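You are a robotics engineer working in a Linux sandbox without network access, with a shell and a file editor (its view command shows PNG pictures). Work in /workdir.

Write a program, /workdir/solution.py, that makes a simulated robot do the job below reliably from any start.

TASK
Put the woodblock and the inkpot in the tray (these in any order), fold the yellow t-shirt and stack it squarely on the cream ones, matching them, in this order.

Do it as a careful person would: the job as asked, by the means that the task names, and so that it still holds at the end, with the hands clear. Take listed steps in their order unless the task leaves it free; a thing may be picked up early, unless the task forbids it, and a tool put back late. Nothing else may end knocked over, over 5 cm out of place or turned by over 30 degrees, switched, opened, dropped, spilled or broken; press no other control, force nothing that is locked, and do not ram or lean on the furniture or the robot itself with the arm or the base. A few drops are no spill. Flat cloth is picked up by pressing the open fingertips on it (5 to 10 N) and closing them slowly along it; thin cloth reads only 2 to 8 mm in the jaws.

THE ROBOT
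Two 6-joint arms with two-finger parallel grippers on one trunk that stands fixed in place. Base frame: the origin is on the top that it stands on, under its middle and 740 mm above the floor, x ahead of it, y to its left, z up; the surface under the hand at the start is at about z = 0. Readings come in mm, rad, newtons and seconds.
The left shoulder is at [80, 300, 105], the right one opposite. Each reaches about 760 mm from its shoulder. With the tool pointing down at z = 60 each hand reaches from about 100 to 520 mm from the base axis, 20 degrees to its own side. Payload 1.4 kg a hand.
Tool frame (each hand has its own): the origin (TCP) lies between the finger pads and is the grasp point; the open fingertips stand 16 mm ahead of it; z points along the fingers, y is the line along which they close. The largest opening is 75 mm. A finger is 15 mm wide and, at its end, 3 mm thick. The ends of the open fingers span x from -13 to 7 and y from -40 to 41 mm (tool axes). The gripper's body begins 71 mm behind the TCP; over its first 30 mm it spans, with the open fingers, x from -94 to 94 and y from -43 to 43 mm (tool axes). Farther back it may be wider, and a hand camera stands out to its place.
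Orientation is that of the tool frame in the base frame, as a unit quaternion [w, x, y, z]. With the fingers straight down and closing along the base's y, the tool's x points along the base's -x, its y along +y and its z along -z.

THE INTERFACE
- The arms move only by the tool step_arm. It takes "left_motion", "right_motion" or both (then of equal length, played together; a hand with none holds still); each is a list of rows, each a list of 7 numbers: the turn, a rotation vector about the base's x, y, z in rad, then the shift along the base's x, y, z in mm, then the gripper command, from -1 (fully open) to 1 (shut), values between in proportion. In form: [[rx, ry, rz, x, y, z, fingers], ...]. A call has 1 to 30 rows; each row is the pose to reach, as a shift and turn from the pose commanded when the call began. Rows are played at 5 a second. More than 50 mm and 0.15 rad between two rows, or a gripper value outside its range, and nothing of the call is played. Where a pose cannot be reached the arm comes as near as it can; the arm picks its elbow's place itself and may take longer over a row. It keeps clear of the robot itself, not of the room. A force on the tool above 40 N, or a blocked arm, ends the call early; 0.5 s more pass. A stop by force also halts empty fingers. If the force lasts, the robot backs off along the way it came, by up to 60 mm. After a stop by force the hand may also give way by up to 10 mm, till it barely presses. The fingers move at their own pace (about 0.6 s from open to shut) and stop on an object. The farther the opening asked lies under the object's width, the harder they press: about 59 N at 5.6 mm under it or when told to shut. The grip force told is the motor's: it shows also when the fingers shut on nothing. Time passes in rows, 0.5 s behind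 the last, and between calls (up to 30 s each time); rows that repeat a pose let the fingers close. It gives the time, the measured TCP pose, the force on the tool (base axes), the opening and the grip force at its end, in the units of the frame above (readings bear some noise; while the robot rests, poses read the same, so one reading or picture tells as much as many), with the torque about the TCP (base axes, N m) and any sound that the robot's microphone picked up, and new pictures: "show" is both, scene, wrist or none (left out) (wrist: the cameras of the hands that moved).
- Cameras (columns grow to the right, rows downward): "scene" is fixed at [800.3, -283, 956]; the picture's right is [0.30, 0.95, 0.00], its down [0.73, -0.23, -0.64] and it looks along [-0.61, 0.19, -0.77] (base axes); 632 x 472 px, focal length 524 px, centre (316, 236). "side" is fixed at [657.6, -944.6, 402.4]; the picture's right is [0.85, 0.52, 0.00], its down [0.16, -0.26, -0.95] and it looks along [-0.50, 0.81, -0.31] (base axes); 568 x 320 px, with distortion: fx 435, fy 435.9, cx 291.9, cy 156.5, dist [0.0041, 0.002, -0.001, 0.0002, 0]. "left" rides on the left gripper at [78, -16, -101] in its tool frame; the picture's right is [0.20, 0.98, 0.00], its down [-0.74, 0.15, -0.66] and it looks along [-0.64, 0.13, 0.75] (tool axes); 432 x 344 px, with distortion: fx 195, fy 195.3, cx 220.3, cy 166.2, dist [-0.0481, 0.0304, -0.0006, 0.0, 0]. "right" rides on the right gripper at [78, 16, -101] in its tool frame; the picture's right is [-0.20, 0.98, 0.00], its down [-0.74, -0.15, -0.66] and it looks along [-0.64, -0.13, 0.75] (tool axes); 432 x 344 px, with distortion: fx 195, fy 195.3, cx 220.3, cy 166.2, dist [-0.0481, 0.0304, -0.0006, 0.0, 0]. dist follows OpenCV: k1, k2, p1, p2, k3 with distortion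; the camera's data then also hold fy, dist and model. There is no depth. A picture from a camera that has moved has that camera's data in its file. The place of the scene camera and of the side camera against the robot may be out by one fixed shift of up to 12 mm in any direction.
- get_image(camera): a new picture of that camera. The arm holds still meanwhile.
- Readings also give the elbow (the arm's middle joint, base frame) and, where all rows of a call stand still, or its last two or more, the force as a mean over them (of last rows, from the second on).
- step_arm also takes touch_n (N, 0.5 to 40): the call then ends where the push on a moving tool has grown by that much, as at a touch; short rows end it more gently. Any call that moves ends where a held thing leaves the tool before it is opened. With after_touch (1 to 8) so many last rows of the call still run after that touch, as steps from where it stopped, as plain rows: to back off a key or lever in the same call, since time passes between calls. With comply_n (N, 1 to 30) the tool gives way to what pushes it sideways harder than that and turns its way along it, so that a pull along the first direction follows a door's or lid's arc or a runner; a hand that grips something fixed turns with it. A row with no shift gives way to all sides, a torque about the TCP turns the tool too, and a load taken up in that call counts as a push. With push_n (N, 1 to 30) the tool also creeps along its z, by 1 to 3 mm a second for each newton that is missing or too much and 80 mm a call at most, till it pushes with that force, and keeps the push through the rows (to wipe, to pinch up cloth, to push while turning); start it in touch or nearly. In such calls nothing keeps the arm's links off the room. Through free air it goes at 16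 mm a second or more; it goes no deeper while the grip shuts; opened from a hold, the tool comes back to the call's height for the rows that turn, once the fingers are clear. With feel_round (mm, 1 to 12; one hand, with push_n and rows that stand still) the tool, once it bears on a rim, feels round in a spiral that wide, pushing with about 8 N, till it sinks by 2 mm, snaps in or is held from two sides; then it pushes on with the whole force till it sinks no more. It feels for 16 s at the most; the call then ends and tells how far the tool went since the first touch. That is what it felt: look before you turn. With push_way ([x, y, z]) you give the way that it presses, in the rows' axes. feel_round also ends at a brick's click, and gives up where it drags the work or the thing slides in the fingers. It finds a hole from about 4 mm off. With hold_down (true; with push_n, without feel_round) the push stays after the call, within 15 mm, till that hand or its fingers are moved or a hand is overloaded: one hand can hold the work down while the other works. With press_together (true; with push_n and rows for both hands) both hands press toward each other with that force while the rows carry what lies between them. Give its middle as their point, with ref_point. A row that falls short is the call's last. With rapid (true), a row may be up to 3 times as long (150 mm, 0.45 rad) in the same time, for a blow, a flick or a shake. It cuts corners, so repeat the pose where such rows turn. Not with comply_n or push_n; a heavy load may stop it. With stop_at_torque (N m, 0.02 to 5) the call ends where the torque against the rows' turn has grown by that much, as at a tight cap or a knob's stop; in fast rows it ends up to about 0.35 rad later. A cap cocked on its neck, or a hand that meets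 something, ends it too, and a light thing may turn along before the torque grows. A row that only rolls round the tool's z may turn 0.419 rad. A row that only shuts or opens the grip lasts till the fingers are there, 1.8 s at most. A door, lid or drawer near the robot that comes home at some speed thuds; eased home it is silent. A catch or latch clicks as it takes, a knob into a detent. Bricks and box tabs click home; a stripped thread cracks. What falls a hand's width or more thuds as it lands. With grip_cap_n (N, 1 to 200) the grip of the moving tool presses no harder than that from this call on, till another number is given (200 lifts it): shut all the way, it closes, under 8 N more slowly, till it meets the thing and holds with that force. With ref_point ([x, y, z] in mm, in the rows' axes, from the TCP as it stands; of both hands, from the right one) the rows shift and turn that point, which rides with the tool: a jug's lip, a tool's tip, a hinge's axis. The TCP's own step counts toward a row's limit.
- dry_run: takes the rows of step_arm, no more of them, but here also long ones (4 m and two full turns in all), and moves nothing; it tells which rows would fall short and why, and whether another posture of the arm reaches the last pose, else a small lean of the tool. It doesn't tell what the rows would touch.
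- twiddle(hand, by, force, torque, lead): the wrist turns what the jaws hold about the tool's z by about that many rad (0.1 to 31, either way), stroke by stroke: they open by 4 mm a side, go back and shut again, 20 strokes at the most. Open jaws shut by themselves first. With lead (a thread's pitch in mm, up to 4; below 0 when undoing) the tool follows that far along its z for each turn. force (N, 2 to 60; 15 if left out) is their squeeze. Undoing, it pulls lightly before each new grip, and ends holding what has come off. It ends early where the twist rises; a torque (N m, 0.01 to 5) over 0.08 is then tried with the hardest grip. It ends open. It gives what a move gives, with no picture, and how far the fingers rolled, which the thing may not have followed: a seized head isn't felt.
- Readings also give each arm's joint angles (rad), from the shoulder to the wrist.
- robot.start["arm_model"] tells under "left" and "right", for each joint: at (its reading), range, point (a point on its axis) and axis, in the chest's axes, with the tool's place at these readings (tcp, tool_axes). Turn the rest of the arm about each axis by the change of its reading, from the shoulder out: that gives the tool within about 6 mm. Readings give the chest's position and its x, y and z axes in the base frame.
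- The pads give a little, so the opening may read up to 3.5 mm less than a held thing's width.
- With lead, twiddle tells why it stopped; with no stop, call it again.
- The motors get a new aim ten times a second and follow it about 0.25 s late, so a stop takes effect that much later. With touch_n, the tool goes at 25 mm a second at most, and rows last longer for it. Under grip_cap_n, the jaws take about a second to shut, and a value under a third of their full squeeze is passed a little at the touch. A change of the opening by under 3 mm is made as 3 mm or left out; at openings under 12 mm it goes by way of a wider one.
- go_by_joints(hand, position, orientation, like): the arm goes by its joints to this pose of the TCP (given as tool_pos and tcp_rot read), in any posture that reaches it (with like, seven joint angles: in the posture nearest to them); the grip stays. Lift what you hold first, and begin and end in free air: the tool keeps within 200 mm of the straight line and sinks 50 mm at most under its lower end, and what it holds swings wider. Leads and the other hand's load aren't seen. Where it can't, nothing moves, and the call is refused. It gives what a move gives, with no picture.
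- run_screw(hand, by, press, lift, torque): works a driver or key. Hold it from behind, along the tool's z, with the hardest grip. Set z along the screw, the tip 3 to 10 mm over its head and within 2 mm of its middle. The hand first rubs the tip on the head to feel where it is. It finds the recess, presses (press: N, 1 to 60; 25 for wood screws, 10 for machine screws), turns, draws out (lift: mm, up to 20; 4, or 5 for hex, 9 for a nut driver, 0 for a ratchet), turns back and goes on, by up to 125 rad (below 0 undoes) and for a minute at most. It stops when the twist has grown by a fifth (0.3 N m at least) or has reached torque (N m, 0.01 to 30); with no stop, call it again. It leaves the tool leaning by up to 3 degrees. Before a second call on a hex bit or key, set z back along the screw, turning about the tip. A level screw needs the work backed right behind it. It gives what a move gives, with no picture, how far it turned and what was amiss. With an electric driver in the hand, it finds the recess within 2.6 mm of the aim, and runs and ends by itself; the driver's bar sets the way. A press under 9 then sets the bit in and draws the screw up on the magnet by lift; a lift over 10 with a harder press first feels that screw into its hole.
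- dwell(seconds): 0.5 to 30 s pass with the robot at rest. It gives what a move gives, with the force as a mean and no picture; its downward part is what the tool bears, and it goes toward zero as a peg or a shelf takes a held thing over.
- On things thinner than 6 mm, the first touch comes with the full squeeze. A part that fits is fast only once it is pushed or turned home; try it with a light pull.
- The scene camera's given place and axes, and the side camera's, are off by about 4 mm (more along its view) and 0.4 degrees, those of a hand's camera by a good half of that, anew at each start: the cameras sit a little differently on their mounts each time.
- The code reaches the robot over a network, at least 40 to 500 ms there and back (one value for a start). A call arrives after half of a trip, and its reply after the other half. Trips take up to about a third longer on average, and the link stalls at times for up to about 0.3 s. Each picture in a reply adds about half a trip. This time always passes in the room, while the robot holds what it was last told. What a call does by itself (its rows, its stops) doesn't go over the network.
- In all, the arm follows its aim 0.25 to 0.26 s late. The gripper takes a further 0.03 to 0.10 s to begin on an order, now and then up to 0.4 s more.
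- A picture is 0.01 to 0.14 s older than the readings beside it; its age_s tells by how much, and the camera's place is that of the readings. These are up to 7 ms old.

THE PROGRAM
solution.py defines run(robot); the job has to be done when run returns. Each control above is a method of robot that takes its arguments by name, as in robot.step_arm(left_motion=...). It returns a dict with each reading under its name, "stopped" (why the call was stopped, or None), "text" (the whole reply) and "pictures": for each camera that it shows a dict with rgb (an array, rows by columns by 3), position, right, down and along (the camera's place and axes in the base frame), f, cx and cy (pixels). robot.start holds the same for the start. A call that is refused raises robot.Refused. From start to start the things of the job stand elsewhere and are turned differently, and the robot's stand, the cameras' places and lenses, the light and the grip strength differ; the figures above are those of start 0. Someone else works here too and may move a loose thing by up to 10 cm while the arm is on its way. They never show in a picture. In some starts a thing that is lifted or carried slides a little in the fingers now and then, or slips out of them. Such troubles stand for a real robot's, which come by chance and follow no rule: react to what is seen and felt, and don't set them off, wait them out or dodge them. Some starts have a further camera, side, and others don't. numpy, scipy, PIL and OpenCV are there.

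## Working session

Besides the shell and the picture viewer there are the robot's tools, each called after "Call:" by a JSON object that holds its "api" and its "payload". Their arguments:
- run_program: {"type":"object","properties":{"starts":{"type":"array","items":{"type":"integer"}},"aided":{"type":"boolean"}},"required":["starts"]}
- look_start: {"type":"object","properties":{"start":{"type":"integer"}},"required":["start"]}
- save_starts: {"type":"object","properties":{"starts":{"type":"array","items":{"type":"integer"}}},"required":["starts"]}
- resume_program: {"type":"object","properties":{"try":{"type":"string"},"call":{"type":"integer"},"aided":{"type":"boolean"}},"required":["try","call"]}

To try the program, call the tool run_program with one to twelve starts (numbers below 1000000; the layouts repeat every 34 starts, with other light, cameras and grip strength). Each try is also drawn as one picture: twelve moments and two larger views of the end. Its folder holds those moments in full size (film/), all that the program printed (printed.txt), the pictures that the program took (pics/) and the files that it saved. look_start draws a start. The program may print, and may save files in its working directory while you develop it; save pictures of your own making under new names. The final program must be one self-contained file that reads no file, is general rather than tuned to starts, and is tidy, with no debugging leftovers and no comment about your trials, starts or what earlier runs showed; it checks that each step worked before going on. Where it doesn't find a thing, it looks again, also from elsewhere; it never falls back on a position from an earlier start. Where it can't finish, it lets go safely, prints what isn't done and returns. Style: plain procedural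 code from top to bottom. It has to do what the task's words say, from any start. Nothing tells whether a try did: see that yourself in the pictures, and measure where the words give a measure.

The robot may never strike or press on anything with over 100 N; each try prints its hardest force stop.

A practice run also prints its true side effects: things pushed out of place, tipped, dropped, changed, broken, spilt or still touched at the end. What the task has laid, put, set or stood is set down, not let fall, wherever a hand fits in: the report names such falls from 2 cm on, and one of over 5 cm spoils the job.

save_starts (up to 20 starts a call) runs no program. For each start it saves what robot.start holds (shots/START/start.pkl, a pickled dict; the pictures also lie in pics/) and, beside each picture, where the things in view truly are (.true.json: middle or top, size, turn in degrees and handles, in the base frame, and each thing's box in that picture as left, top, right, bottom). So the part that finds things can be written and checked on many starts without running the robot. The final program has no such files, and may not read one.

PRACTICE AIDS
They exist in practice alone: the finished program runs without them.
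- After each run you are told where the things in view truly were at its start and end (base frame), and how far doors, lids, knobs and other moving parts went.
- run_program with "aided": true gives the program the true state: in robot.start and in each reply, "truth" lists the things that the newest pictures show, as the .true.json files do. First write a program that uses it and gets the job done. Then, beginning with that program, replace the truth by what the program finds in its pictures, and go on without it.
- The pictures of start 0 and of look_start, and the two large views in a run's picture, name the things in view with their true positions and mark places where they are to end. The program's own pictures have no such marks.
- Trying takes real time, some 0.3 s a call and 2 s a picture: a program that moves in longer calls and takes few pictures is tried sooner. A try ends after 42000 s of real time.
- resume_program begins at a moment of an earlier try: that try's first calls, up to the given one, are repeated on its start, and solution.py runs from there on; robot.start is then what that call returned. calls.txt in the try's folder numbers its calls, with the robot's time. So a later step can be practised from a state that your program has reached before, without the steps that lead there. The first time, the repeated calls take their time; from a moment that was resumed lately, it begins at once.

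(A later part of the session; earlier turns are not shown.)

```bash
cd /workdir; ls -la . src dev
```

```text
.:
total 132
drwxr-xr-x  8 agent agent  4096 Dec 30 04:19 .
drwxr-xr-x 22 root  root   4096 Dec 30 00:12 ..
drwxr-xr-x  2 agent agent  4096 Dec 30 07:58 dev
drwxr-xr-x  2 agent agent  4096 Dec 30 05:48 pics
drwxr-xr-x 39 agent agent  4096 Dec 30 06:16 runs
drwxr-xr-x 36 agent agent  4096 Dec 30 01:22 shots
-rw-r--r--  1 agent agent 37235 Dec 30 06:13 solution.py
drwxr-xr-x  2 agent agent  4096 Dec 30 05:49 src
drwxr-xr-x  3 agent agent  4096 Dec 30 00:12 start0
-rw-r--r--  1 agent agent 51855 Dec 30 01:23 truths.txt

dev:
total 184
drwxr-xr-x 2 agent agent  4096 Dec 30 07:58 .
drwxr-xr-x 8 agent agent  4096 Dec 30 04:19 ..
-rw-r--r-- 1 agent agent  8294 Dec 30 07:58 b_eyes006.py
-rw-r--r-- 1 agent agent 12479 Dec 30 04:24 cloth.py
-rw-r--r-- 1 agent agent  1572 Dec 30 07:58 ctx.py
-rw-r--r-- 1 agent agent  2519 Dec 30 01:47 fake.py
-rw-r--r-- 1 agent agent 10785 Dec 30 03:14 jit.py
-rw-r--r-- 1 agent agent  1433 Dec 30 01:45 kin.py
-rw-r--r-- 1 agent agent  5082 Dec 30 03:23 lab.py
-rw-r--r-- 1 agent agent  2889 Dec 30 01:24 lib0.py
-rw-r--r-- 1 agent agent  5629 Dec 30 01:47 lib1.py
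-rw-r--r-- 1 agent agent   924 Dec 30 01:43 mont.py
-rw-r--r-- 1 agent agent  1410 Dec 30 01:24 p1.py
-rw-r--r-- 1 agent agent  3829 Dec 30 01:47 p2.py
-rw-r--r-- 1 agent agent 37235 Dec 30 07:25 probe006.py
-rw-r--r-- 1 agent agent  2629 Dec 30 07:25 replay.py
-rw-r--r-- 1 agent agent 10040 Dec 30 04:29 sim.py
-rw-r--r-- 1 agent agent   770 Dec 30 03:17 t1.py
-rw-r--r-- 1 agent agent   670 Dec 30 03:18 t2.py
-rw-r--r-- 1 agent agent   968 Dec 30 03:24 t3.py
-rw-r--r-- 1 agent agent  1394 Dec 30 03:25 t4.py
-rw-r--r-- 1 agent agent  1106 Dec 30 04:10 t5.py
-rw-r--r-- 1 agent agent  2014 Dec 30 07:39 t6.py
-rw-r--r-- 1 agent agent  2333 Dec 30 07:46 t7.py
-rwxr-xr-x 1 agent agent   389 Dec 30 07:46 two.sh
-rw-r--r-- 1 agent agent  1988 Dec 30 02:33 util.py

src:
total 56
drwxr-xr-x 2 agent agent  4096 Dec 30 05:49 .
drwxr-xr-x 8 agent agent  4096 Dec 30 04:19 ..
-rw-r--r-- 1 agent agent 13207 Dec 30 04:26 a_arms.py
-rw-r--r-- 1 agent agent 12196 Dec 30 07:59 b_eyes.py
-rw-r--r-- 1 agent agent  2289 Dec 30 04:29 c_hands.py
-rw-r--r-- 1 agent agent 13445 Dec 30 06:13 p_probe.py
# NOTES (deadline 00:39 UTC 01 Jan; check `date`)
## Simulator cost
- run_program: 12 starts run in PARALLEL, ~50 real s per sim s (30 alone); cloth at rest ~6. push_n pinches are very slow (4-13 sim s). Reply is ~1000 tokens/start + prints -> print little, log to log.pkl.
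- A row out of reach ends the call with stopped=None (text has 'out of reach'); own IK in dev/kin.py matches readings.
- "arm would meet the robot's body" when right TCP is within ~150 mm of its base (60,-300).
## Layouts (34, shots/N has start.pkl + truth; truths.txt)
- heap has the same shape in all layouts (shift + yaw 142..177 of centre->neck). Heap frame u->neck: sleeve C corner (78,-98), other C corner (118,-27), sleeve D corner (-94,79); truth own C (72,-84), D (-72,61).
- table front edge x=480..580, right edge y=-770..-420; board right edge y=-162..+255 (mostly ~-110), pile y=-27..376, collar of the pile toward the robot. Arm plate x<100,y -400..-200.
- left arm pinch reach r<=640 from (60,300) (tilt<=35-40, camera low), tool-down reach 468.
## Shirt: two-layer tube, body ~325 wide x ~440, sleeves droop, span ~500, fern on front. Target 189x229.
- run 004: right drags C to the left arm, left pinches C, right pinches D, lift+stretch (span 450-490), drag toward robot -> nearly flat, FRONT UP, collar (100 mm) flopped under, sleeve C often twisted. Hanging, front faces +x.
## Files: dev/kin.py (ik/fk), dev/lib1.py (motion lib), dev/util.py (proj, topview, log, pics), dev/mont.py, dev/fake.py
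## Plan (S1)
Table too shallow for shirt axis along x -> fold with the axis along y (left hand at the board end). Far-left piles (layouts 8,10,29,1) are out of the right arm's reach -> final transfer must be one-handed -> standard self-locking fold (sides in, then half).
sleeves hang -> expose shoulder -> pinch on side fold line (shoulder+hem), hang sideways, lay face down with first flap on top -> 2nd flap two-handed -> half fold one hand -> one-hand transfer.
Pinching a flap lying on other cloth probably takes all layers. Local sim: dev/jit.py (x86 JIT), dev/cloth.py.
## Context 2: use 23:42 UTC 31 Dec as the hard deadline.
P8 (primary): A drag C, B sleeve hang+lay, mid-pinch half fold (2 hands, lay away from robot, chest up), pinch on side fold line (collar end + fold end), Z-lay on the pile.
```

```bash
cd /workdir; cat src/a_arms.py
```

```text
import cv2
import numpy as np
from scipy.spatial.transform import Rotation

# Lengths are in mm and angles in degrees, in the base frame.
HANDS = ("left", "right")
OTHER = {"left": "right", "right": "left"}
BASE = {"left": np.array([60.0, 300.0, 0.0]), "right": np.array([60.0, -300.0, 0.0])}
DOWN = np.diag([-1.0, 1.0, -1.0])
TIP = 16.0
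UPPER_ARM, FOREARM, WRIST, KNEE = 264.0, 252.3, 74.1, 0.24
WRIST_TO_TIP = np.array([44.0, 0.0, 166.3 + TIP])
LIMITS = np.array([[-2.58, 2.58], [-1.536, 2.059], [0.035, 3.054],
                   [-1.536, 1.536], [-1.536, 1.536], [-2.059, 2.059]])
# Balls that cover a hand (tool axes, from the fingertips) and their radii; the arm's balls follow.
HAND_BALLS = np.array([[-3, 0, -18], [-24, 0, -56], [-20, -30, -98], [-20, 30, -98], [-68, -30, -98], [-68, 30, -98],
                       [-44, 0, -145], [-44, 0, -185], [80, 0, -120], [25, 0, -137]], float)
RADII = np.array([18, 34, 30, 30, 30, 30, 36, 42, 22, 16, 42, 44, 36, 36, 44, 50, 36, 36, 46], float)
LEANS, SWAYS = np.arange(-45.0, 106.0, 5.0), np.arange(-75.0, 76.0, 5.0)

now = {}


class Trouble(Exception):
    """A step has failed in a way that trying again has not mended."""


# ---------------------------------------------------------------- geometry

def wrap(angle):
    return (angle + 180.0) % 360.0 - 180.0


def unit(heading):
    return np.array([np.cos(np.radians(heading)), np.sin(np.radians(heading))])


def heading_of(vector):
    return np.degrees(np.arctan2(vector[1], vector[0]))


def placed(frame, along, across):
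    """The point so far along a frame's axis and so far to its left; a frame is (x, y, heading)."""
    return np.asarray(frame[:2]) + along * unit(frame[2]) + across * unit(frame[2] + 90)


def in_frame(frame, points):
    return (np.asarray(points)[..., :2] - frame[:2]) @ np.array([unit(frame[2]), unit(frame[2] + 90)]).T


def radial(hand, point):
    return heading_of(np.asarray(point[:2]) - BASE[hand][:2])


def attitude(yaw, lean, sway):
    """Tool axes. The fingers close along yaw + 90, lean toward yaw and sway toward yaw + 90."""
    lean, sway = np.broadcast_arrays(np.radians(lean), np.radians(sway))
    tilt = Rotation.from_rotvec(np.stack([sway, -lean, 0 * lean], -1).reshape(-1, 3)).as_matrix()
    turn = Rotation.from_rotvec([0, 0, np.radians(yaw)]).as_matrix()
    return (turn @ tilt @ DOWN).reshape(lean.shape + (3, 3))


# ---------------------------------------------------------------- the arms

def tool_axes(hand):
    return Rotation.from_quat(np.roll(now[hand + "_tcp_rot"], -1)).as_matrix()


def tip_of(hand):
    return np.array(now[hand + "_tool_pos"]) + TIP * tool_axes(hand)[:, 2]


def attitude_of(hand):
    """Yaw, lean and sway of a hand as it stands."""
    axes = tool_axes(hand)
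    pivot = np.cross([0, 0, -1], axes[:, 2])
    tilt = pivot * np.arccos(np.clip(-axes[2, 2], -1, 1)) / max(np.linalg.norm(pivot), 1e-9)
    yaw = heading_of(-Rotation.from_rotvec(-tilt).apply(axes[:, 0]))
    yaw = radial(hand, tip_of(hand)) + wrap(yaw - radial(hand, tip_of(hand)))
    return yaw, -np.degrees(tilt[:2] @ unit(yaw + 90)), np.degrees(tilt[:2] @ unit(yaw))


def arm_shape(hand, tip, axes):
    """For fingertips at tip with any number of attitudes: the strain of each, and the arm's balls."""
    wrist = tip - axes @ WRIST_TO_TIP - BASE[hand]
    swing = np.arctan2(wrist[..., 1], wrist[..., 0])
    c, s = np.cos(swing)[..., None], np.sin(swing)[..., None]
    ahead, aside = c * axes[..., 0, :] + s * axes[..., 1, :], c * axes[..., 1, :] - s * axes[..., 0, :]
    pitch = np.arctan2(ahead[..., 2], axes[..., 2, 2])
    pitch = pitch + 2 * np.pi * (pitch < -1)
    r = np.hypot(wrist[..., 0], wrist[..., 1]) - 20 - WRIST * np.sin(pitch)
    z = wrist[..., 2] - 105 - WRIST * np.cos(pitch)
    span = np.hypot(r, z)
    bend = np.arccos(np.clip((span ** 2 - UPPER_ARM ** 2 - FOREARM ** 2) / (2 * UPPER_ARM * FOREARM), -1, 1))
    lift = np.arctan2(r, z) - np.arctan2(FOREARM * np.sin(bend), UPPER_ARM + FOREARM * np.cos(bend))
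    joints = np.stack([swing, lift, bend + KNEE, pitch - lift - bend - KNEE, np.arcsin(np.clip(-aside[..., 2], -1, 1)),
                       np.arctan2(aside[..., 0], aside[..., 1])], -1)
    margin = np.minimum(joints - LIMITS[:, 0], LIMITS[:, 1] - joints).min(-1)
    elbow = UPPER_ARM * np.stack([np.sin(lift), np.cos(lift)], -1)
    knee = elbow - 55 * np.stack([np.cos(lift + bend + KNEE), -np.sin(lift + bend + KNEE)], -1)
    end = np.stack([r, z], -1)
    motor = end + np.stack([WRIST * np.sin(pitch) - 64 * np.cos(pitch), WRIST * np.cos(pitch) + 64 * np.sin(pitch)], -1)
    links = np.stack([motor, end, (2 * end + knee) / 3, (end + 2 * knee) / 3, knee, elbow, elbow * 0.68, elbow * 0.36,
                      elbow * 0], -2) + [20, 105]
    links = np.stack([c * links[..., 0], s * links[..., 0], links[..., 1]], -1) + BASE[hand]
    balls = np.concatenate([tip + np.einsum("...ij,kj->...ki", axes, HAND_BALLS), links], -2)
    own = gap(balls[..., :10, :], RADII[:10], balls[..., -3:, :], RADII[-3:])
    pole = (np.hypot(balls[..., 0], balls[..., 1]) - RADII).min(-1) - 45
    floor = (balls[..., 2:, 2] - RADII[2:]).min(-1) - 45
    strain = (barrier(margin, 0.16, 0.03) + barrier(UPPER_ARM + FOREARM - span, 32, 6) + barrier(own, 45, 20)
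              + barrier(pole, 20, 0) + barrier(floor, 15, -25))
    return strain, balls


def barrier(value, easy, hard):
    """A cost that is 0 from easy on, 1 at hard, and grows steeply beyond."""
    excess = np.maximum((easy - value) / (easy - hard), 0)
    return excess ** 2 + 10 * np.maximum(excess - 1, 0)


def gap(balls, radii, others, other_radii):
    square = ((balls ** 2).sum(-1)[..., None] + (others ** 2).sum(-1)[..., None, :]
              - 2 * balls @ np.swapaxes(others, -1, -2))
    return (np.sqrt(np.maximum(square, 0)) - radii[:, None] - other_radii).min((-1, -2))


def crowding(balls, others):
    return barrier(gap(balls, RADII, others, RADII), 45, 12)


def balls_of(hand):
    return arm_shape(hand, tip_of(hand), tool_axes(hand))[1]


def grip_options(hand, point, yaws):
    """Level attitudes at a point for these (yaw, cost), the easiest first: (cost, yaw, lean, balls)."""
    leans = np.arange(-30.0, 46.0, 5.0)
    options = []
    for yaw, cost in yaws:
        costs = cost + (leans / 50) ** 2 + ((yaw - radial(hand, point)) / 150) ** 2
        for rise in (35, 0):
            strain, balls = arm_shape(hand, np.add(point, [0, 0, rise]), attitude(yaw, leans, 0))
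            costs = costs + strain
        options += zip(costs, [yaw] * len(leans), leans, balls)
    return sorted(options, key=lambda option: option[0])[:80]


def yaws_for(hand, point, closing, slack):
    """The yaws that close the fingers along this heading, or within slack of it, each with its cost."""
    return [(radial(hand, point) + wrap(closing - 90 + half_turn + off - radial(hand, point)), (off / 25) ** 2)
            for half_turn in (0, 180) for off in np.arange(-slack, slack + 1, 5)]


def best_grips(options):
    """Of each hand's options, those that are easiest together: their cost, the yaws and the leans."""
    lists = list(options.values())
    total = np.array([option[0] for option in lists[0]])
    if len(lists) == 2:
        first, second = (np.array([option[3] for option in each]) for each in lists)
        total = total[:, None] + [option[0] for option in lists[1]] + crowding(first[:, None], second)
    picks = {hand: options[hand][k] for hand, k in zip(options, np.unravel_index(total.argmin(), total.shape))}
    return total.min(), {hand: picks[hand][1] for hand in picks}, {hand: picks[hand][2] for hand in picks}


def easiest_leans(costs, first):
    """The smooth sequence of (lean, sway) from first on that has the least sum of the rows' costs."""
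    total = costs[0] + ((LEANS[:, None] - first[0]) ** 2 + (SWAYS - first[1]) ** 2) / 150
    total[(abs(LEANS[:, None] - first[0]) > 18) | (abs(SWAYS - first[1]) > 18)] += 1e4
    steps = np.arange(-3, 4)
    effort = (steps[:, None] ** 2 + steps ** 2).ravel() / 12
    choices = []
    for cost in costs[1:]:
        near = np.lib.stride_tricks.sliding_window_view(np.pad(total, 3, constant_values=1e9), (7, 7))
        near = near.reshape(total.shape + (49,)) + effort
        choices.append(near.argmin(-1))
        total = near.min(-1) + cost
    cells = [np.unravel_index(total.argmin(), total.shape)]
    for choice in reversed(choices):
        i, j = cells[-1]
        cells.append((i + choice[i, j] // 7 - 3, j + choice[i, j] % 7 - 3))
    return cells[::-1]


def sample_ways(ways, speed):
    """Rows (x, y, z, yaw, opening) through the waypoints, equally many for each hand."""
    rows = {hand: [np.array([*tip_of(hand), attitude_of(hand)[0], now["opening"][hand]])] for hand in ways}
    for k in range(max(len(way) for way in ways.values())):
        goals = {}
        for hand, way in ways.items():
            goals[hand] = rows[hand][-1].copy()
            given = way[min(k, len(way) - 1)]
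            goals[hand][:len(given)] = given
        count = max(max(np.linalg.norm(goals[hand][:3] - rows[hand][-1][:3]) / (speed / 5),
                        abs(goals[hand][3] - rows[hand][-1][3]) / 15, 1) for hand in ways)
        for hand in ways:
            rows[hand] += list(np.linspace(rows[hand][-1], goals[hand], int(np.ceil(count - 0.2)) + 1)[1:])
    return {hand: np.array(rows[hand][1:]) for hand in ways}


def plan(ways, speed, leans):
    """Rows (tip, axes, opening) for each hand, leant so as to reach and to keep clear of the other arm."""
    rows = sample_ways(ways, speed)
    spare = max([np.ceil(max(abs(attitude_of(hand)[1] - lean), abs(attitude_of(hand)[2])) / 15) - len(rows[hand])
                 for hand, lean in leans.items()] + [0])
    axes, costs, balls, chosen = {}, {}, {}, {}
    for hand in ways:
        rows[hand] = np.vstack([rows[hand][:1]] * int(spare) + [rows[hand]])
        wish = ((LEANS[:, None] - leans.get(hand, 0)) ** 2 + SWAYS ** 2) / 90 ** 2
        axes[hand] = [attitude(row[3], LEANS[:, None], SWAYS) for row in rows[hand]]
        strains, balls[hand] = zip(*[arm_shape(hand, row[:3], each) for row, each in zip(rows[hand], axes[hand])])
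        costs[hand] = np.array(strains) + wish
        if hand in leans:
            costs[hand][-1] += 1e3 * (wish > 1e-6)
    count = len(rows[hand])
    taken = {hand: [balls_of(hand)] * count for hand in HANDS if hand not in ways}
    for hand in list(ways) * len(ways):
        crowd = [crowding(mine, others) for mine, others in zip(balls[hand], taken.get(OTHER[hand], []))]
        total = costs[hand] + (np.array(crowd) if crowd else 0)
        chosen[hand] = easiest_leans(total, attitude_of(hand)[1:])
        taken[hand] = [each[cell] for each, cell in zip(balls[hand], chosen[hand])]
        now.setdefault("strain", {})[hand] = [round(float(each[cell]), 1) for each, cell in zip(total, chosen[hand])]
    return {hand: [(row[:3], each[cell], row[4]) for row, each, cell in zip(rows[hand], axes[hand], chosen[hand])]
            for hand in ways}


def play(rows, **options):
    """Runs rows (tip, axes, opening) as shifts from where the hands stand; tells whether they ran through."""
    count = len(next(iter(rows.values())))
    for first in range(0, count, 30):
        call = dict(options)
        if first + 30 < count:
            call.pop("show", None)
        for hand in rows:
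            here, facing = np.array(now[hand + "_tool_pos"]), tool_axes(hand)
            motion = [[*Rotation.from_matrix(axes @ facing.T).as_rotvec(), *(tip - TIP * axes[:, 2] - here),
                       1 - opening / 37.5] for tip, axes, opening in rows[hand][first:first + 30]]
            call[hand + "_motion"] = np.array(motion).tolist()
            now["opening"][hand] = rows[hand][first:first + 30][-1][2]
        if "push_n" not in call and "touch_n" not in call:
            call["rapid"] = True
        now.update(now["robot"].step_arm(**call))
        if now["stopped"] or "out of reach" in now["text"]:
            return False
    return True


def soften(rows):
    """The rows, with more put in wherever a turn between two of them would be too long for the arm."""
    last = {hand: (tip_of(hand), tool_axes(hand)) for hand in rows}
    result = {hand: [] for hand in rows}
    for step in zip(*rows.values()):
        turns = {hand: Rotation.from_matrix(row[1] @ last[hand][1].T).as_rotvec() for hand, row in zip(rows, step)}
        parts = 1 + int(max(np.linalg.norm(turn) for turn in turns.values()) / 0.44)
        for hand, (tip, axes, opening) in zip(rows, step):
            for share in np.arange(1, parts + 1) / parts:
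                result[hand].append((last[hand][0] + share * (tip - last[hand][0]),
                                     Rotation.from_rotvec(share * turns[hand]).as_matrix() @ last[hand][1], opening))
            last[hand] = (tip, axes)
    return result


def move(ways, speed=350, leans=None, wait=0, **options):
    """Takes the fingertips through waypoints (x, y, z[, yaw[, opening]]); a hand in leans ends level with that lean."""
    rows = soften(plan(ways, speed, leans or {}))
    return play({hand: rows[hand] + rows[hand][-1:] * wait for hand in rows}, **options)
```

```bash
cd /workdir; cat src/b_eyes.py; cat src/c_hands.py
```

```text
# ---------------------------------------------------------------- seeing

CELL = 2.0
CORNER = np.array([0.0, -840.0])
GRID = np.stack(np.meshgrid(np.arange(0, 680, CELL), np.arange(-840, 760, CELL), indexing="ij"), -1)
SQUARE = np.array([[-0.5, -0.5], [0.5, -0.5], [0.5, 0.5], [-0.5, 0.5]])
PILE_TOP, PILE_LENGTH, PILE_WIDTH, TRAY_FLOOR = 48.0, 229.0, 189.0, 10.0
# Each rigid thing's outline in its own frame, and the heights of its foot and its top.
SHAPES = {"tray": (SQUARE * [85, 180], 6.0, 28.0),
          "pile": (np.array([[-98, -55], [-86, -89], [103, -80], [108, 0], [103, 80], [-86, 89], [-98, 55]], float),
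                   PILE_TOP, PILE_TOP),
          "inkpot": (21 * unit(np.arange(0, 360, 20)).T, 0.0, 40.0),
          "woodblock": (SQUARE * [48, 36], 0.0, 20.0)}
# The shirt's upper edge: how far it lies below the neck's points, at these distances from its middle.
EDGE_ACROSS, EDGE_BELOW = [0, 25, 40, 54, 67, 100, 140], [13, 12, 8, 0, 10, 29, 45]


def project(camera, points):
    """Pixels of points, and their depths."""
    rays = np.asarray(points, float) - camera["position"]
    depth = rays @ camera["along"]
    x, y = (rays @ camera[axis] / np.maximum(depth, 1.0) for axis in ("right", "down"))
    x, y = np.clip(x, -3, 3), np.clip(y, -3, 3)
    if camera.get("dist") is not None:
        k1, k2, p1, p2, k3 = camera["dist"]
        r = np.minimum(x * x + y * y, 3.0)
        scale = 1 + r * (k1 + r * (k2 + r * k3))
        x, y = (x * scale + 2 * p1 * x * y + p2 * (r + 2 * x * x), y * scale + p1 * (r + 2 * y * y) + 2 * p2 * x * y)
    pixels = np.stack([camera["f"] * x + camera["cx"], camera.get("fy", camera["f"]) * y + camera["cy"]], -1)
    return pixels, depth


def at_height(points, z):
    points = np.asarray(points, float)
    return np.concatenate([points, np.broadcast_to(z, points.shape[:-1])[..., None]], -1)


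def from_above(camera, image, z, grid=GRID):
    """An image of the camera's, drawn onto a level grid at height z; 0 where the camera does not look."""
    pixels, depth = project(camera, at_height(grid, z))
    pixels = np.where(depth[..., None] > 1, pixels, -9).astype(np.float32)
    return cv2.remap(image.astype(np.float32), pixels[..., 0], pixels[..., 1], cv2.INTER_LINEAR)


def read_map(image, points):
    """The values of a map at points on the table."""
    cells = ((np.asarray(points) - CORNER) / CELL).astype(np.float32)
    flat = cells.reshape(-1, 2)
    flat = np.pad(flat, ((0, -len(flat) % 256), (0, 0))).reshape(-1, 256, 2)
    values = cv2.remap(image.astype(np.float32), flat[..., 1], flat[..., 0], cv2.INTER_LINEAR)
    return values.ravel()[:cells.size // 2].reshape(cells.shape[:-1])


def shadow_of(camera, balls, margin):
    """The pixels that these balls of an arm cover."""
    mask = np.zeros(camera["rgb"].shape[:2], np.uint8)
    pixels, depths = project(camera, balls)
    for pixel, depth, radius in zip(pixels, depths, RADII):
        if depth > radius:
            cv2.circle(mask, tuple(pixel.astype(int)), int(camera["f"] * (radius + margin) / depth), 1, -1)
    return mask > 0


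def own_fingers(camera, hand):
    """The pixels of a hand's camera that show the hand itself."""
    mask = np.zeros(camera["rgb"].shape[:2], np.uint8)
    half = now[hand + "_grip_width"] / 2
    parts = [[(x, side * (half + y), z) for x, y, z in
              ((6, -1, 1), (6, 5, 1), (-13, -1, 1), (-13, 5, 1), (-80, -1, -80), (-80, 27, -80),
               (-2, -1, -80), (-2, 27, -75), (-2, 25, -62))] for side in (-1, 1)]
    parts.append([(x, y, z) for x in (-4, -90) for y in (-58, 58) for z in (-84, -150)])
    for part in parts:
        pixels = project(camera, tip_of(hand) + np.array(part) @ tool_axes(hand).T)[0]
        cv2.fillConvexPoly(mask, cv2.convexHull(pixels.astype(np.int32)), 1)
    return cv2.dilate(mask, np.ones((7, 7), np.uint8)) > 0


def hues(camera):
    """A picture's colours as logarithms: red over green, green over blue, and green."""
    red, green, blue = np.moveaxis(np.log(cv2.GaussianBlur(camera["rgb"].astype(np.float32), (0, 0), 0.7) + 4), 2, 0)
    return np.stack([red - green, green - blue, green], -1)


def table_hues(camera):
    """The colour of the bare table in this camera, against which all other colours are judged."""
    samples = from_above(camera, hues(camera), 0.0, GRID[50:235:3, 210:720:3]).reshape(-1, 3)
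    return np.median(samples[(abs(samples[:, :2] - [-0.03, 0.12]).max(1) < 0.2) & (samples[:, 2] > 4.3)], 0)


def look(name):
    """The newest picture of a camera, with its colours and the pixels that the arms leave free."""
    pictures = now.get("pictures") or {}
    camera = dict(pictures[name] if name in pictures else now["robot"].get_image(camera=name)["pictures"][name])
    camera["position"] = camera["position"] + now["scene shift"] * (name == "scene")
    camera["warm"], camera["golden"], camera["bright"] = np.moveaxis(hues(camera) - now["table"][name], 2, 0)
    covered = [own_fingers(camera, hand) if hand == name else shadow_of(camera, balls_of(hand), 12) for hand in HANDS]
    camera["free"] = ~(covered[0] | covered[1])
    return camera


def likeness(camera, name):
    """+1 where a picture has this thing's colour, -1 where it has another, 0 where an arm is in the way."""
    warm, golden, bright = camera["warm"], camera["golden"], camera["bright"]
    margins = {"tray": (-golden - 0.24, -warm - 0.05),
               "pile": ((bright - 0.25) / 2, 0.11 - golden),
               "inkpot": (golden / 2 - warm - 0.12, golden + 0.06, -warm - 0.06),
               "woodblock": ((warm + golden - 0.18) / 2, warm + 0.08, golden - warm + 0.09),
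               "shirt": (golden - 0.37, golden - 1.3 * warm - 0.14)}[name]
    score = np.clip(np.min(margins, 0) / 0.06, -1, 1)
    return np.where(camera["free"], score, np.maximum(score, 0) * (name != "pile"))


def fit_shape(camera, score, name, guess, lift):
    """The frame near guess in which a thing's silhouette best covers its colour, and the goodness of that fit."""
    outline, foot, top = SHAPES[name]
    size = np.linalg.norm(outline, axis=1).max()
    cell = size / 70
    steps = np.arange(-130, 131) * cell
    seen = from_above(camera, score, top + lift, guess[:2] + np.stack(np.meshgrid(steps, steps, indexing="ij"), -1))
    eye = np.asarray(camera["position"])
    shrink = (eye[2] - top - lift) / (eye[2] - foot - lift)

    def masks(frame):
        corners = np.array([placed(frame, *corner) for corner in outline])
        for points in (corners, np.vstack([corners, eye[:2] + shrink * (corners - eye[:2])])):
            cells = np.round(16 * ((points - guess[:2])[:, ::-1] / cell + 130)).astype(np.int32)
            yield cv2.fillConvexPoly(np.zeros(seen.shape, np.uint8), cv2.convexHull(cells), 1, shift=4)

    on_top, on_sides = np.minimum(seen, 0) * 0.7, np.maximum(seen, 0.3 * seen)

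    def cover(frame):
        return sum(cv2.mean(values, mask)[0] * cv2.countNonZero(mask)
                   for values, mask in zip((on_top, on_sides), masks(frame)))

    frames = [np.add(guess, [0, 0, turn]) for turn in (range(0, 180, 30) if name == "woodblock" else [0])]
    moves = np.vstack([np.zeros(3), np.eye(3), -np.eye(3)]) * [1, 1, 70 / size * (name != "inkpot")]
    for step in np.repeat([8, 4, 2, 1], 5) * cell:
        frames = [max(frame + step * moves, key=cover) for frame in frames]
        frames = sorted(frames, key=cover)[-1 if step < 5 * cell else 0:]
    face, whole = masks(frames[-1])
    ring = cv2.dilate(whole, np.ones((41, 41))) - cv2.dilate(whole, np.ones((11, 11)))
    return frames[-1], cv2.mean(np.maximum(seen, 0), face)[0] - 2 * cv2.mean(np.maximum(seen, 0), ring)[0]


def find(name, camera, near=(330, 200), within=560, lift=0.0):
    """The frame of a rigid thing that this picture shows near a place, or None."""
    outline, _, top = SHAPES[name]
    score = likeness(camera, name)
    seen = np.maximum(from_above(camera, score, top + lift), 0)
    width = np.ptp(outline, axis=0).mean() / CELL
    response = cv2.blur(seen, (int(width),) * 2) - cv2.blur(seen, (int(2.5 * width),) * 2)
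    response[np.linalg.norm(GRID - near[:2], axis=-1) > within] = 0
    fits = [(None, 0.55)]
    for _ in range(3):
        peak = np.unravel_index(response.argmax(), response.shape)
        if response[peak] > 0.2:
            fits.append(fit_shape(camera, score, name, np.append(GRID[peak], 0), lift))
        response[np.linalg.norm(GRID - GRID[peak], axis=-1) < 1.2 * width * CELL] = 0
    now.setdefault("fits", []).append((name, [round(fit[1], 2) for fit in fits[1:]]))
    return max(fits, key=lambda fit: fit[1])[0]


def outline_of(mask):
    """Points along the border of the largest patch of a map."""
    contours = cv2.findContours(mask.astype(np.uint8), cv2.RETR_EXTERNAL, cv2.CHAIN_APPROX_NONE)[0]
    return CORNER + CELL * max(contours, key=cv2.contourArea)[:, 0, ::-1] if contours else np.zeros((0, 2))


def shirt_map(camera, z):
    """The yellow shirt from above: +1 on it (its print too), -1 beside it, 0 where that is not seen."""
    seen = from_above(camera, likeness(camera, "shirt"), z)
    patch = np.zeros(seen.shape, np.uint8)
    outline = outline_of(cv2.morphologyEx((seen > 0.1).astype(np.uint8), cv2.MORPH_OPEN, np.ones((3, 3))))
    if len(outline) > 50:
        cv2.fillPoly(patch, [((outline - CORNER) / CELL)[:, ::-1].astype(np.int32)], 1)
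    core, near = cv2.erode(patch, np.ones((3, 3))) > 0, cv2.dilate(patch, np.ones((5, 5))) > 0
    return np.where(core, 1, np.where(near, seen, -abs(seen))).astype(np.float32)


def distance_to_edge(shirt):
    """Signed distance to the shirt's edge, positive outside."""
    inside = (shirt > 0).astype(np.uint8)
    return CELL * (cv2.distanceTransform(1 - inside, cv2.DIST_L2, 5) - cv2.distanceTransform(inside, cv2.DIST_L2, 5)
                   + inside - 0.5)


def find_collar(shirt):
    """The misfit and the frame of the best match to the shirt's upper edge: between the neck's points, down the body."""
    outline = outline_of(shirt > 0)
    if len(outline) < 100:
        return np.inf, None
    across = np.arange(-114.0, 115.0, 6.0)
    line = np.stack([np.interp(abs(across), EDGE_ACROSS, EDGE_BELOW), across], -1)
    weights = np.interp(abs(across), [70, 114], [1, 0.25])
    distance = distance_to_edge(shirt)

    def misfit(frames):
        along = unit(frames[:, 2]).T[:, None]
        points = frames[:, None, :2] + line[:, :1] * along + line[:, 1:] * along[..., ::-1] * [-1, 1]
        beyond, within = read_map(shirt, points - 9 * along), read_map(shirt, points + 12 * along)
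        errors = np.where(abs(beyond) < 0.05, 3, np.minimum(abs(read_map(distance, points)), 9))
        return (errors + 4 * (beyond > 0.5) + 4 * (within < -0.5)) @ weights / weights.sum() + 9 * (along[:, 0, 0] < 0.5)

    chords = np.roll(outline, -20, 0) - np.roll(outline, 20, 0)
    frames = np.array([(*(point - 13 * unit(heading)), heading) for point, chord in zip(outline[::2], chords[::2])
                       for heading in heading_of(chord) + np.array([-98, -90, -82, 82, 90, 98])])
    nudges = np.stack(np.meshgrid(*[np.arange(-3, 4)] * 3), -1).reshape(-1, 3)
    frames = (frames[np.argsort(misfit(frames))[:5], None] + nudges * 1.3).reshape(-1, 3)
    costs = misfit(frames)
    best = frames[costs.argmin()]
    return costs.min(), np.array([best[0], best[1], wrap(best[2])])


def edge_along(shirt, start, heading, length):
    """How far from start, going along heading, the shirt is first seen; nan where its edge is hidden."""
    steps = np.arange(0.0, length)
    values = read_map(shirt, start + steps[:, None] * unit(heading))
    first = np.argmax(values > 0.1)
    return steps[first] - 0.5 if first > 4 and values[first - 4] < -0.3 else np.nan


def end_of(shirt, heading, radius, near=None):
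    """The middle of the cloth within radius of the shirt's farthest point along heading, or None."""
    points = GRID[shirt > 0]
    if near is not None:
        points = points[np.linalg.norm(points - near[:2], axis=1) < 70]
    if len(points) < 100:
        return None
    tip = points[np.argsort(points @ unit(heading))[-6:]].mean(0)
    return points[np.linalg.norm(points - tip, axis=1) < radius].mean(0)


# ---------------------------------------------------------------- moves of the hands

TRAVEL = 140.0


def here(hand):
    return np.array([*tip_of(hand), attitude_of(hand)[0]])


def swing(hand, goal, yaw, opening):
    """Waypoints up to the height of travel and round the arm's base to goal."""
    start = here(hand)
    start[2] = max(start[2], TRAVEL)
    polar = [(np.linalg.norm(point[:2] - BASE[hand][:2]), radial(hand, point), point[2], roll - radial(hand, point))
             for point, roll in ((start, start[3]), (np.asarray(goal), yaw))]
    return [start] + [(*(BASE[hand][:2] + r * unit(heading)), z, heading + roll, opening)
                      for r, heading, z, roll in np.linspace(*polar, 4)[1:]]


def hidden_share(camera, balls, points):
    rays = points - camera["position"]
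    rays /= np.linalg.norm(rays, axis=1, keepdims=True)
    centres = balls - camera["position"]
    return ((centres ** 2).sum(1) - (rays @ centres.T) ** 2 < (RADII + 15) ** 2).any(1).mean()


def clear_view(frame, length, width, hands=HANDS):
    """Takes the hands out of the scene camera's view of this rectangle, and returns its picture."""
    points = at_height([placed(frame, a * length, b * width) for a in np.linspace(-0.5, 0.5, 9)
                        for b in np.linspace(-0.5, 0.5, 9)], 20.0)
    ways = {}
    for hand in hands:
        options = []
        for heading in range(-105, 61, 15) if hand == "right" else range(-30, 31, 15):
            for reach, z in ((220, 170), (380, 170)):
                tip = np.array([*(BASE[hand][:2] + reach * unit(heading)), z])
                strain, balls = arm_shape(hand, tip, attitude(heading, 10, 0))
                cost = (hidden_share(now["scene"], balls, points) + np.linalg.norm(tip - tip_of(hand)) / 8000
                        + strain / 10 + (abs(tip[1]) < 110))
                options.append((cost, heading, *tip))
        _, heading, *tip = min(options)
        ways[hand] = swing(hand, tip, heading, now["opening"][hand])
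    move(ways, 600, show="both")
    return look("scene")


def let_go(hands, opening=40):
    """Opens the fingers where they are and draws them up."""
    play({hand: [(tip_of(hand) + [0, 0, rise], tool_axes(hand), opening) for rise in (0, 0, 12, 40)]
          for hand in hands})
```

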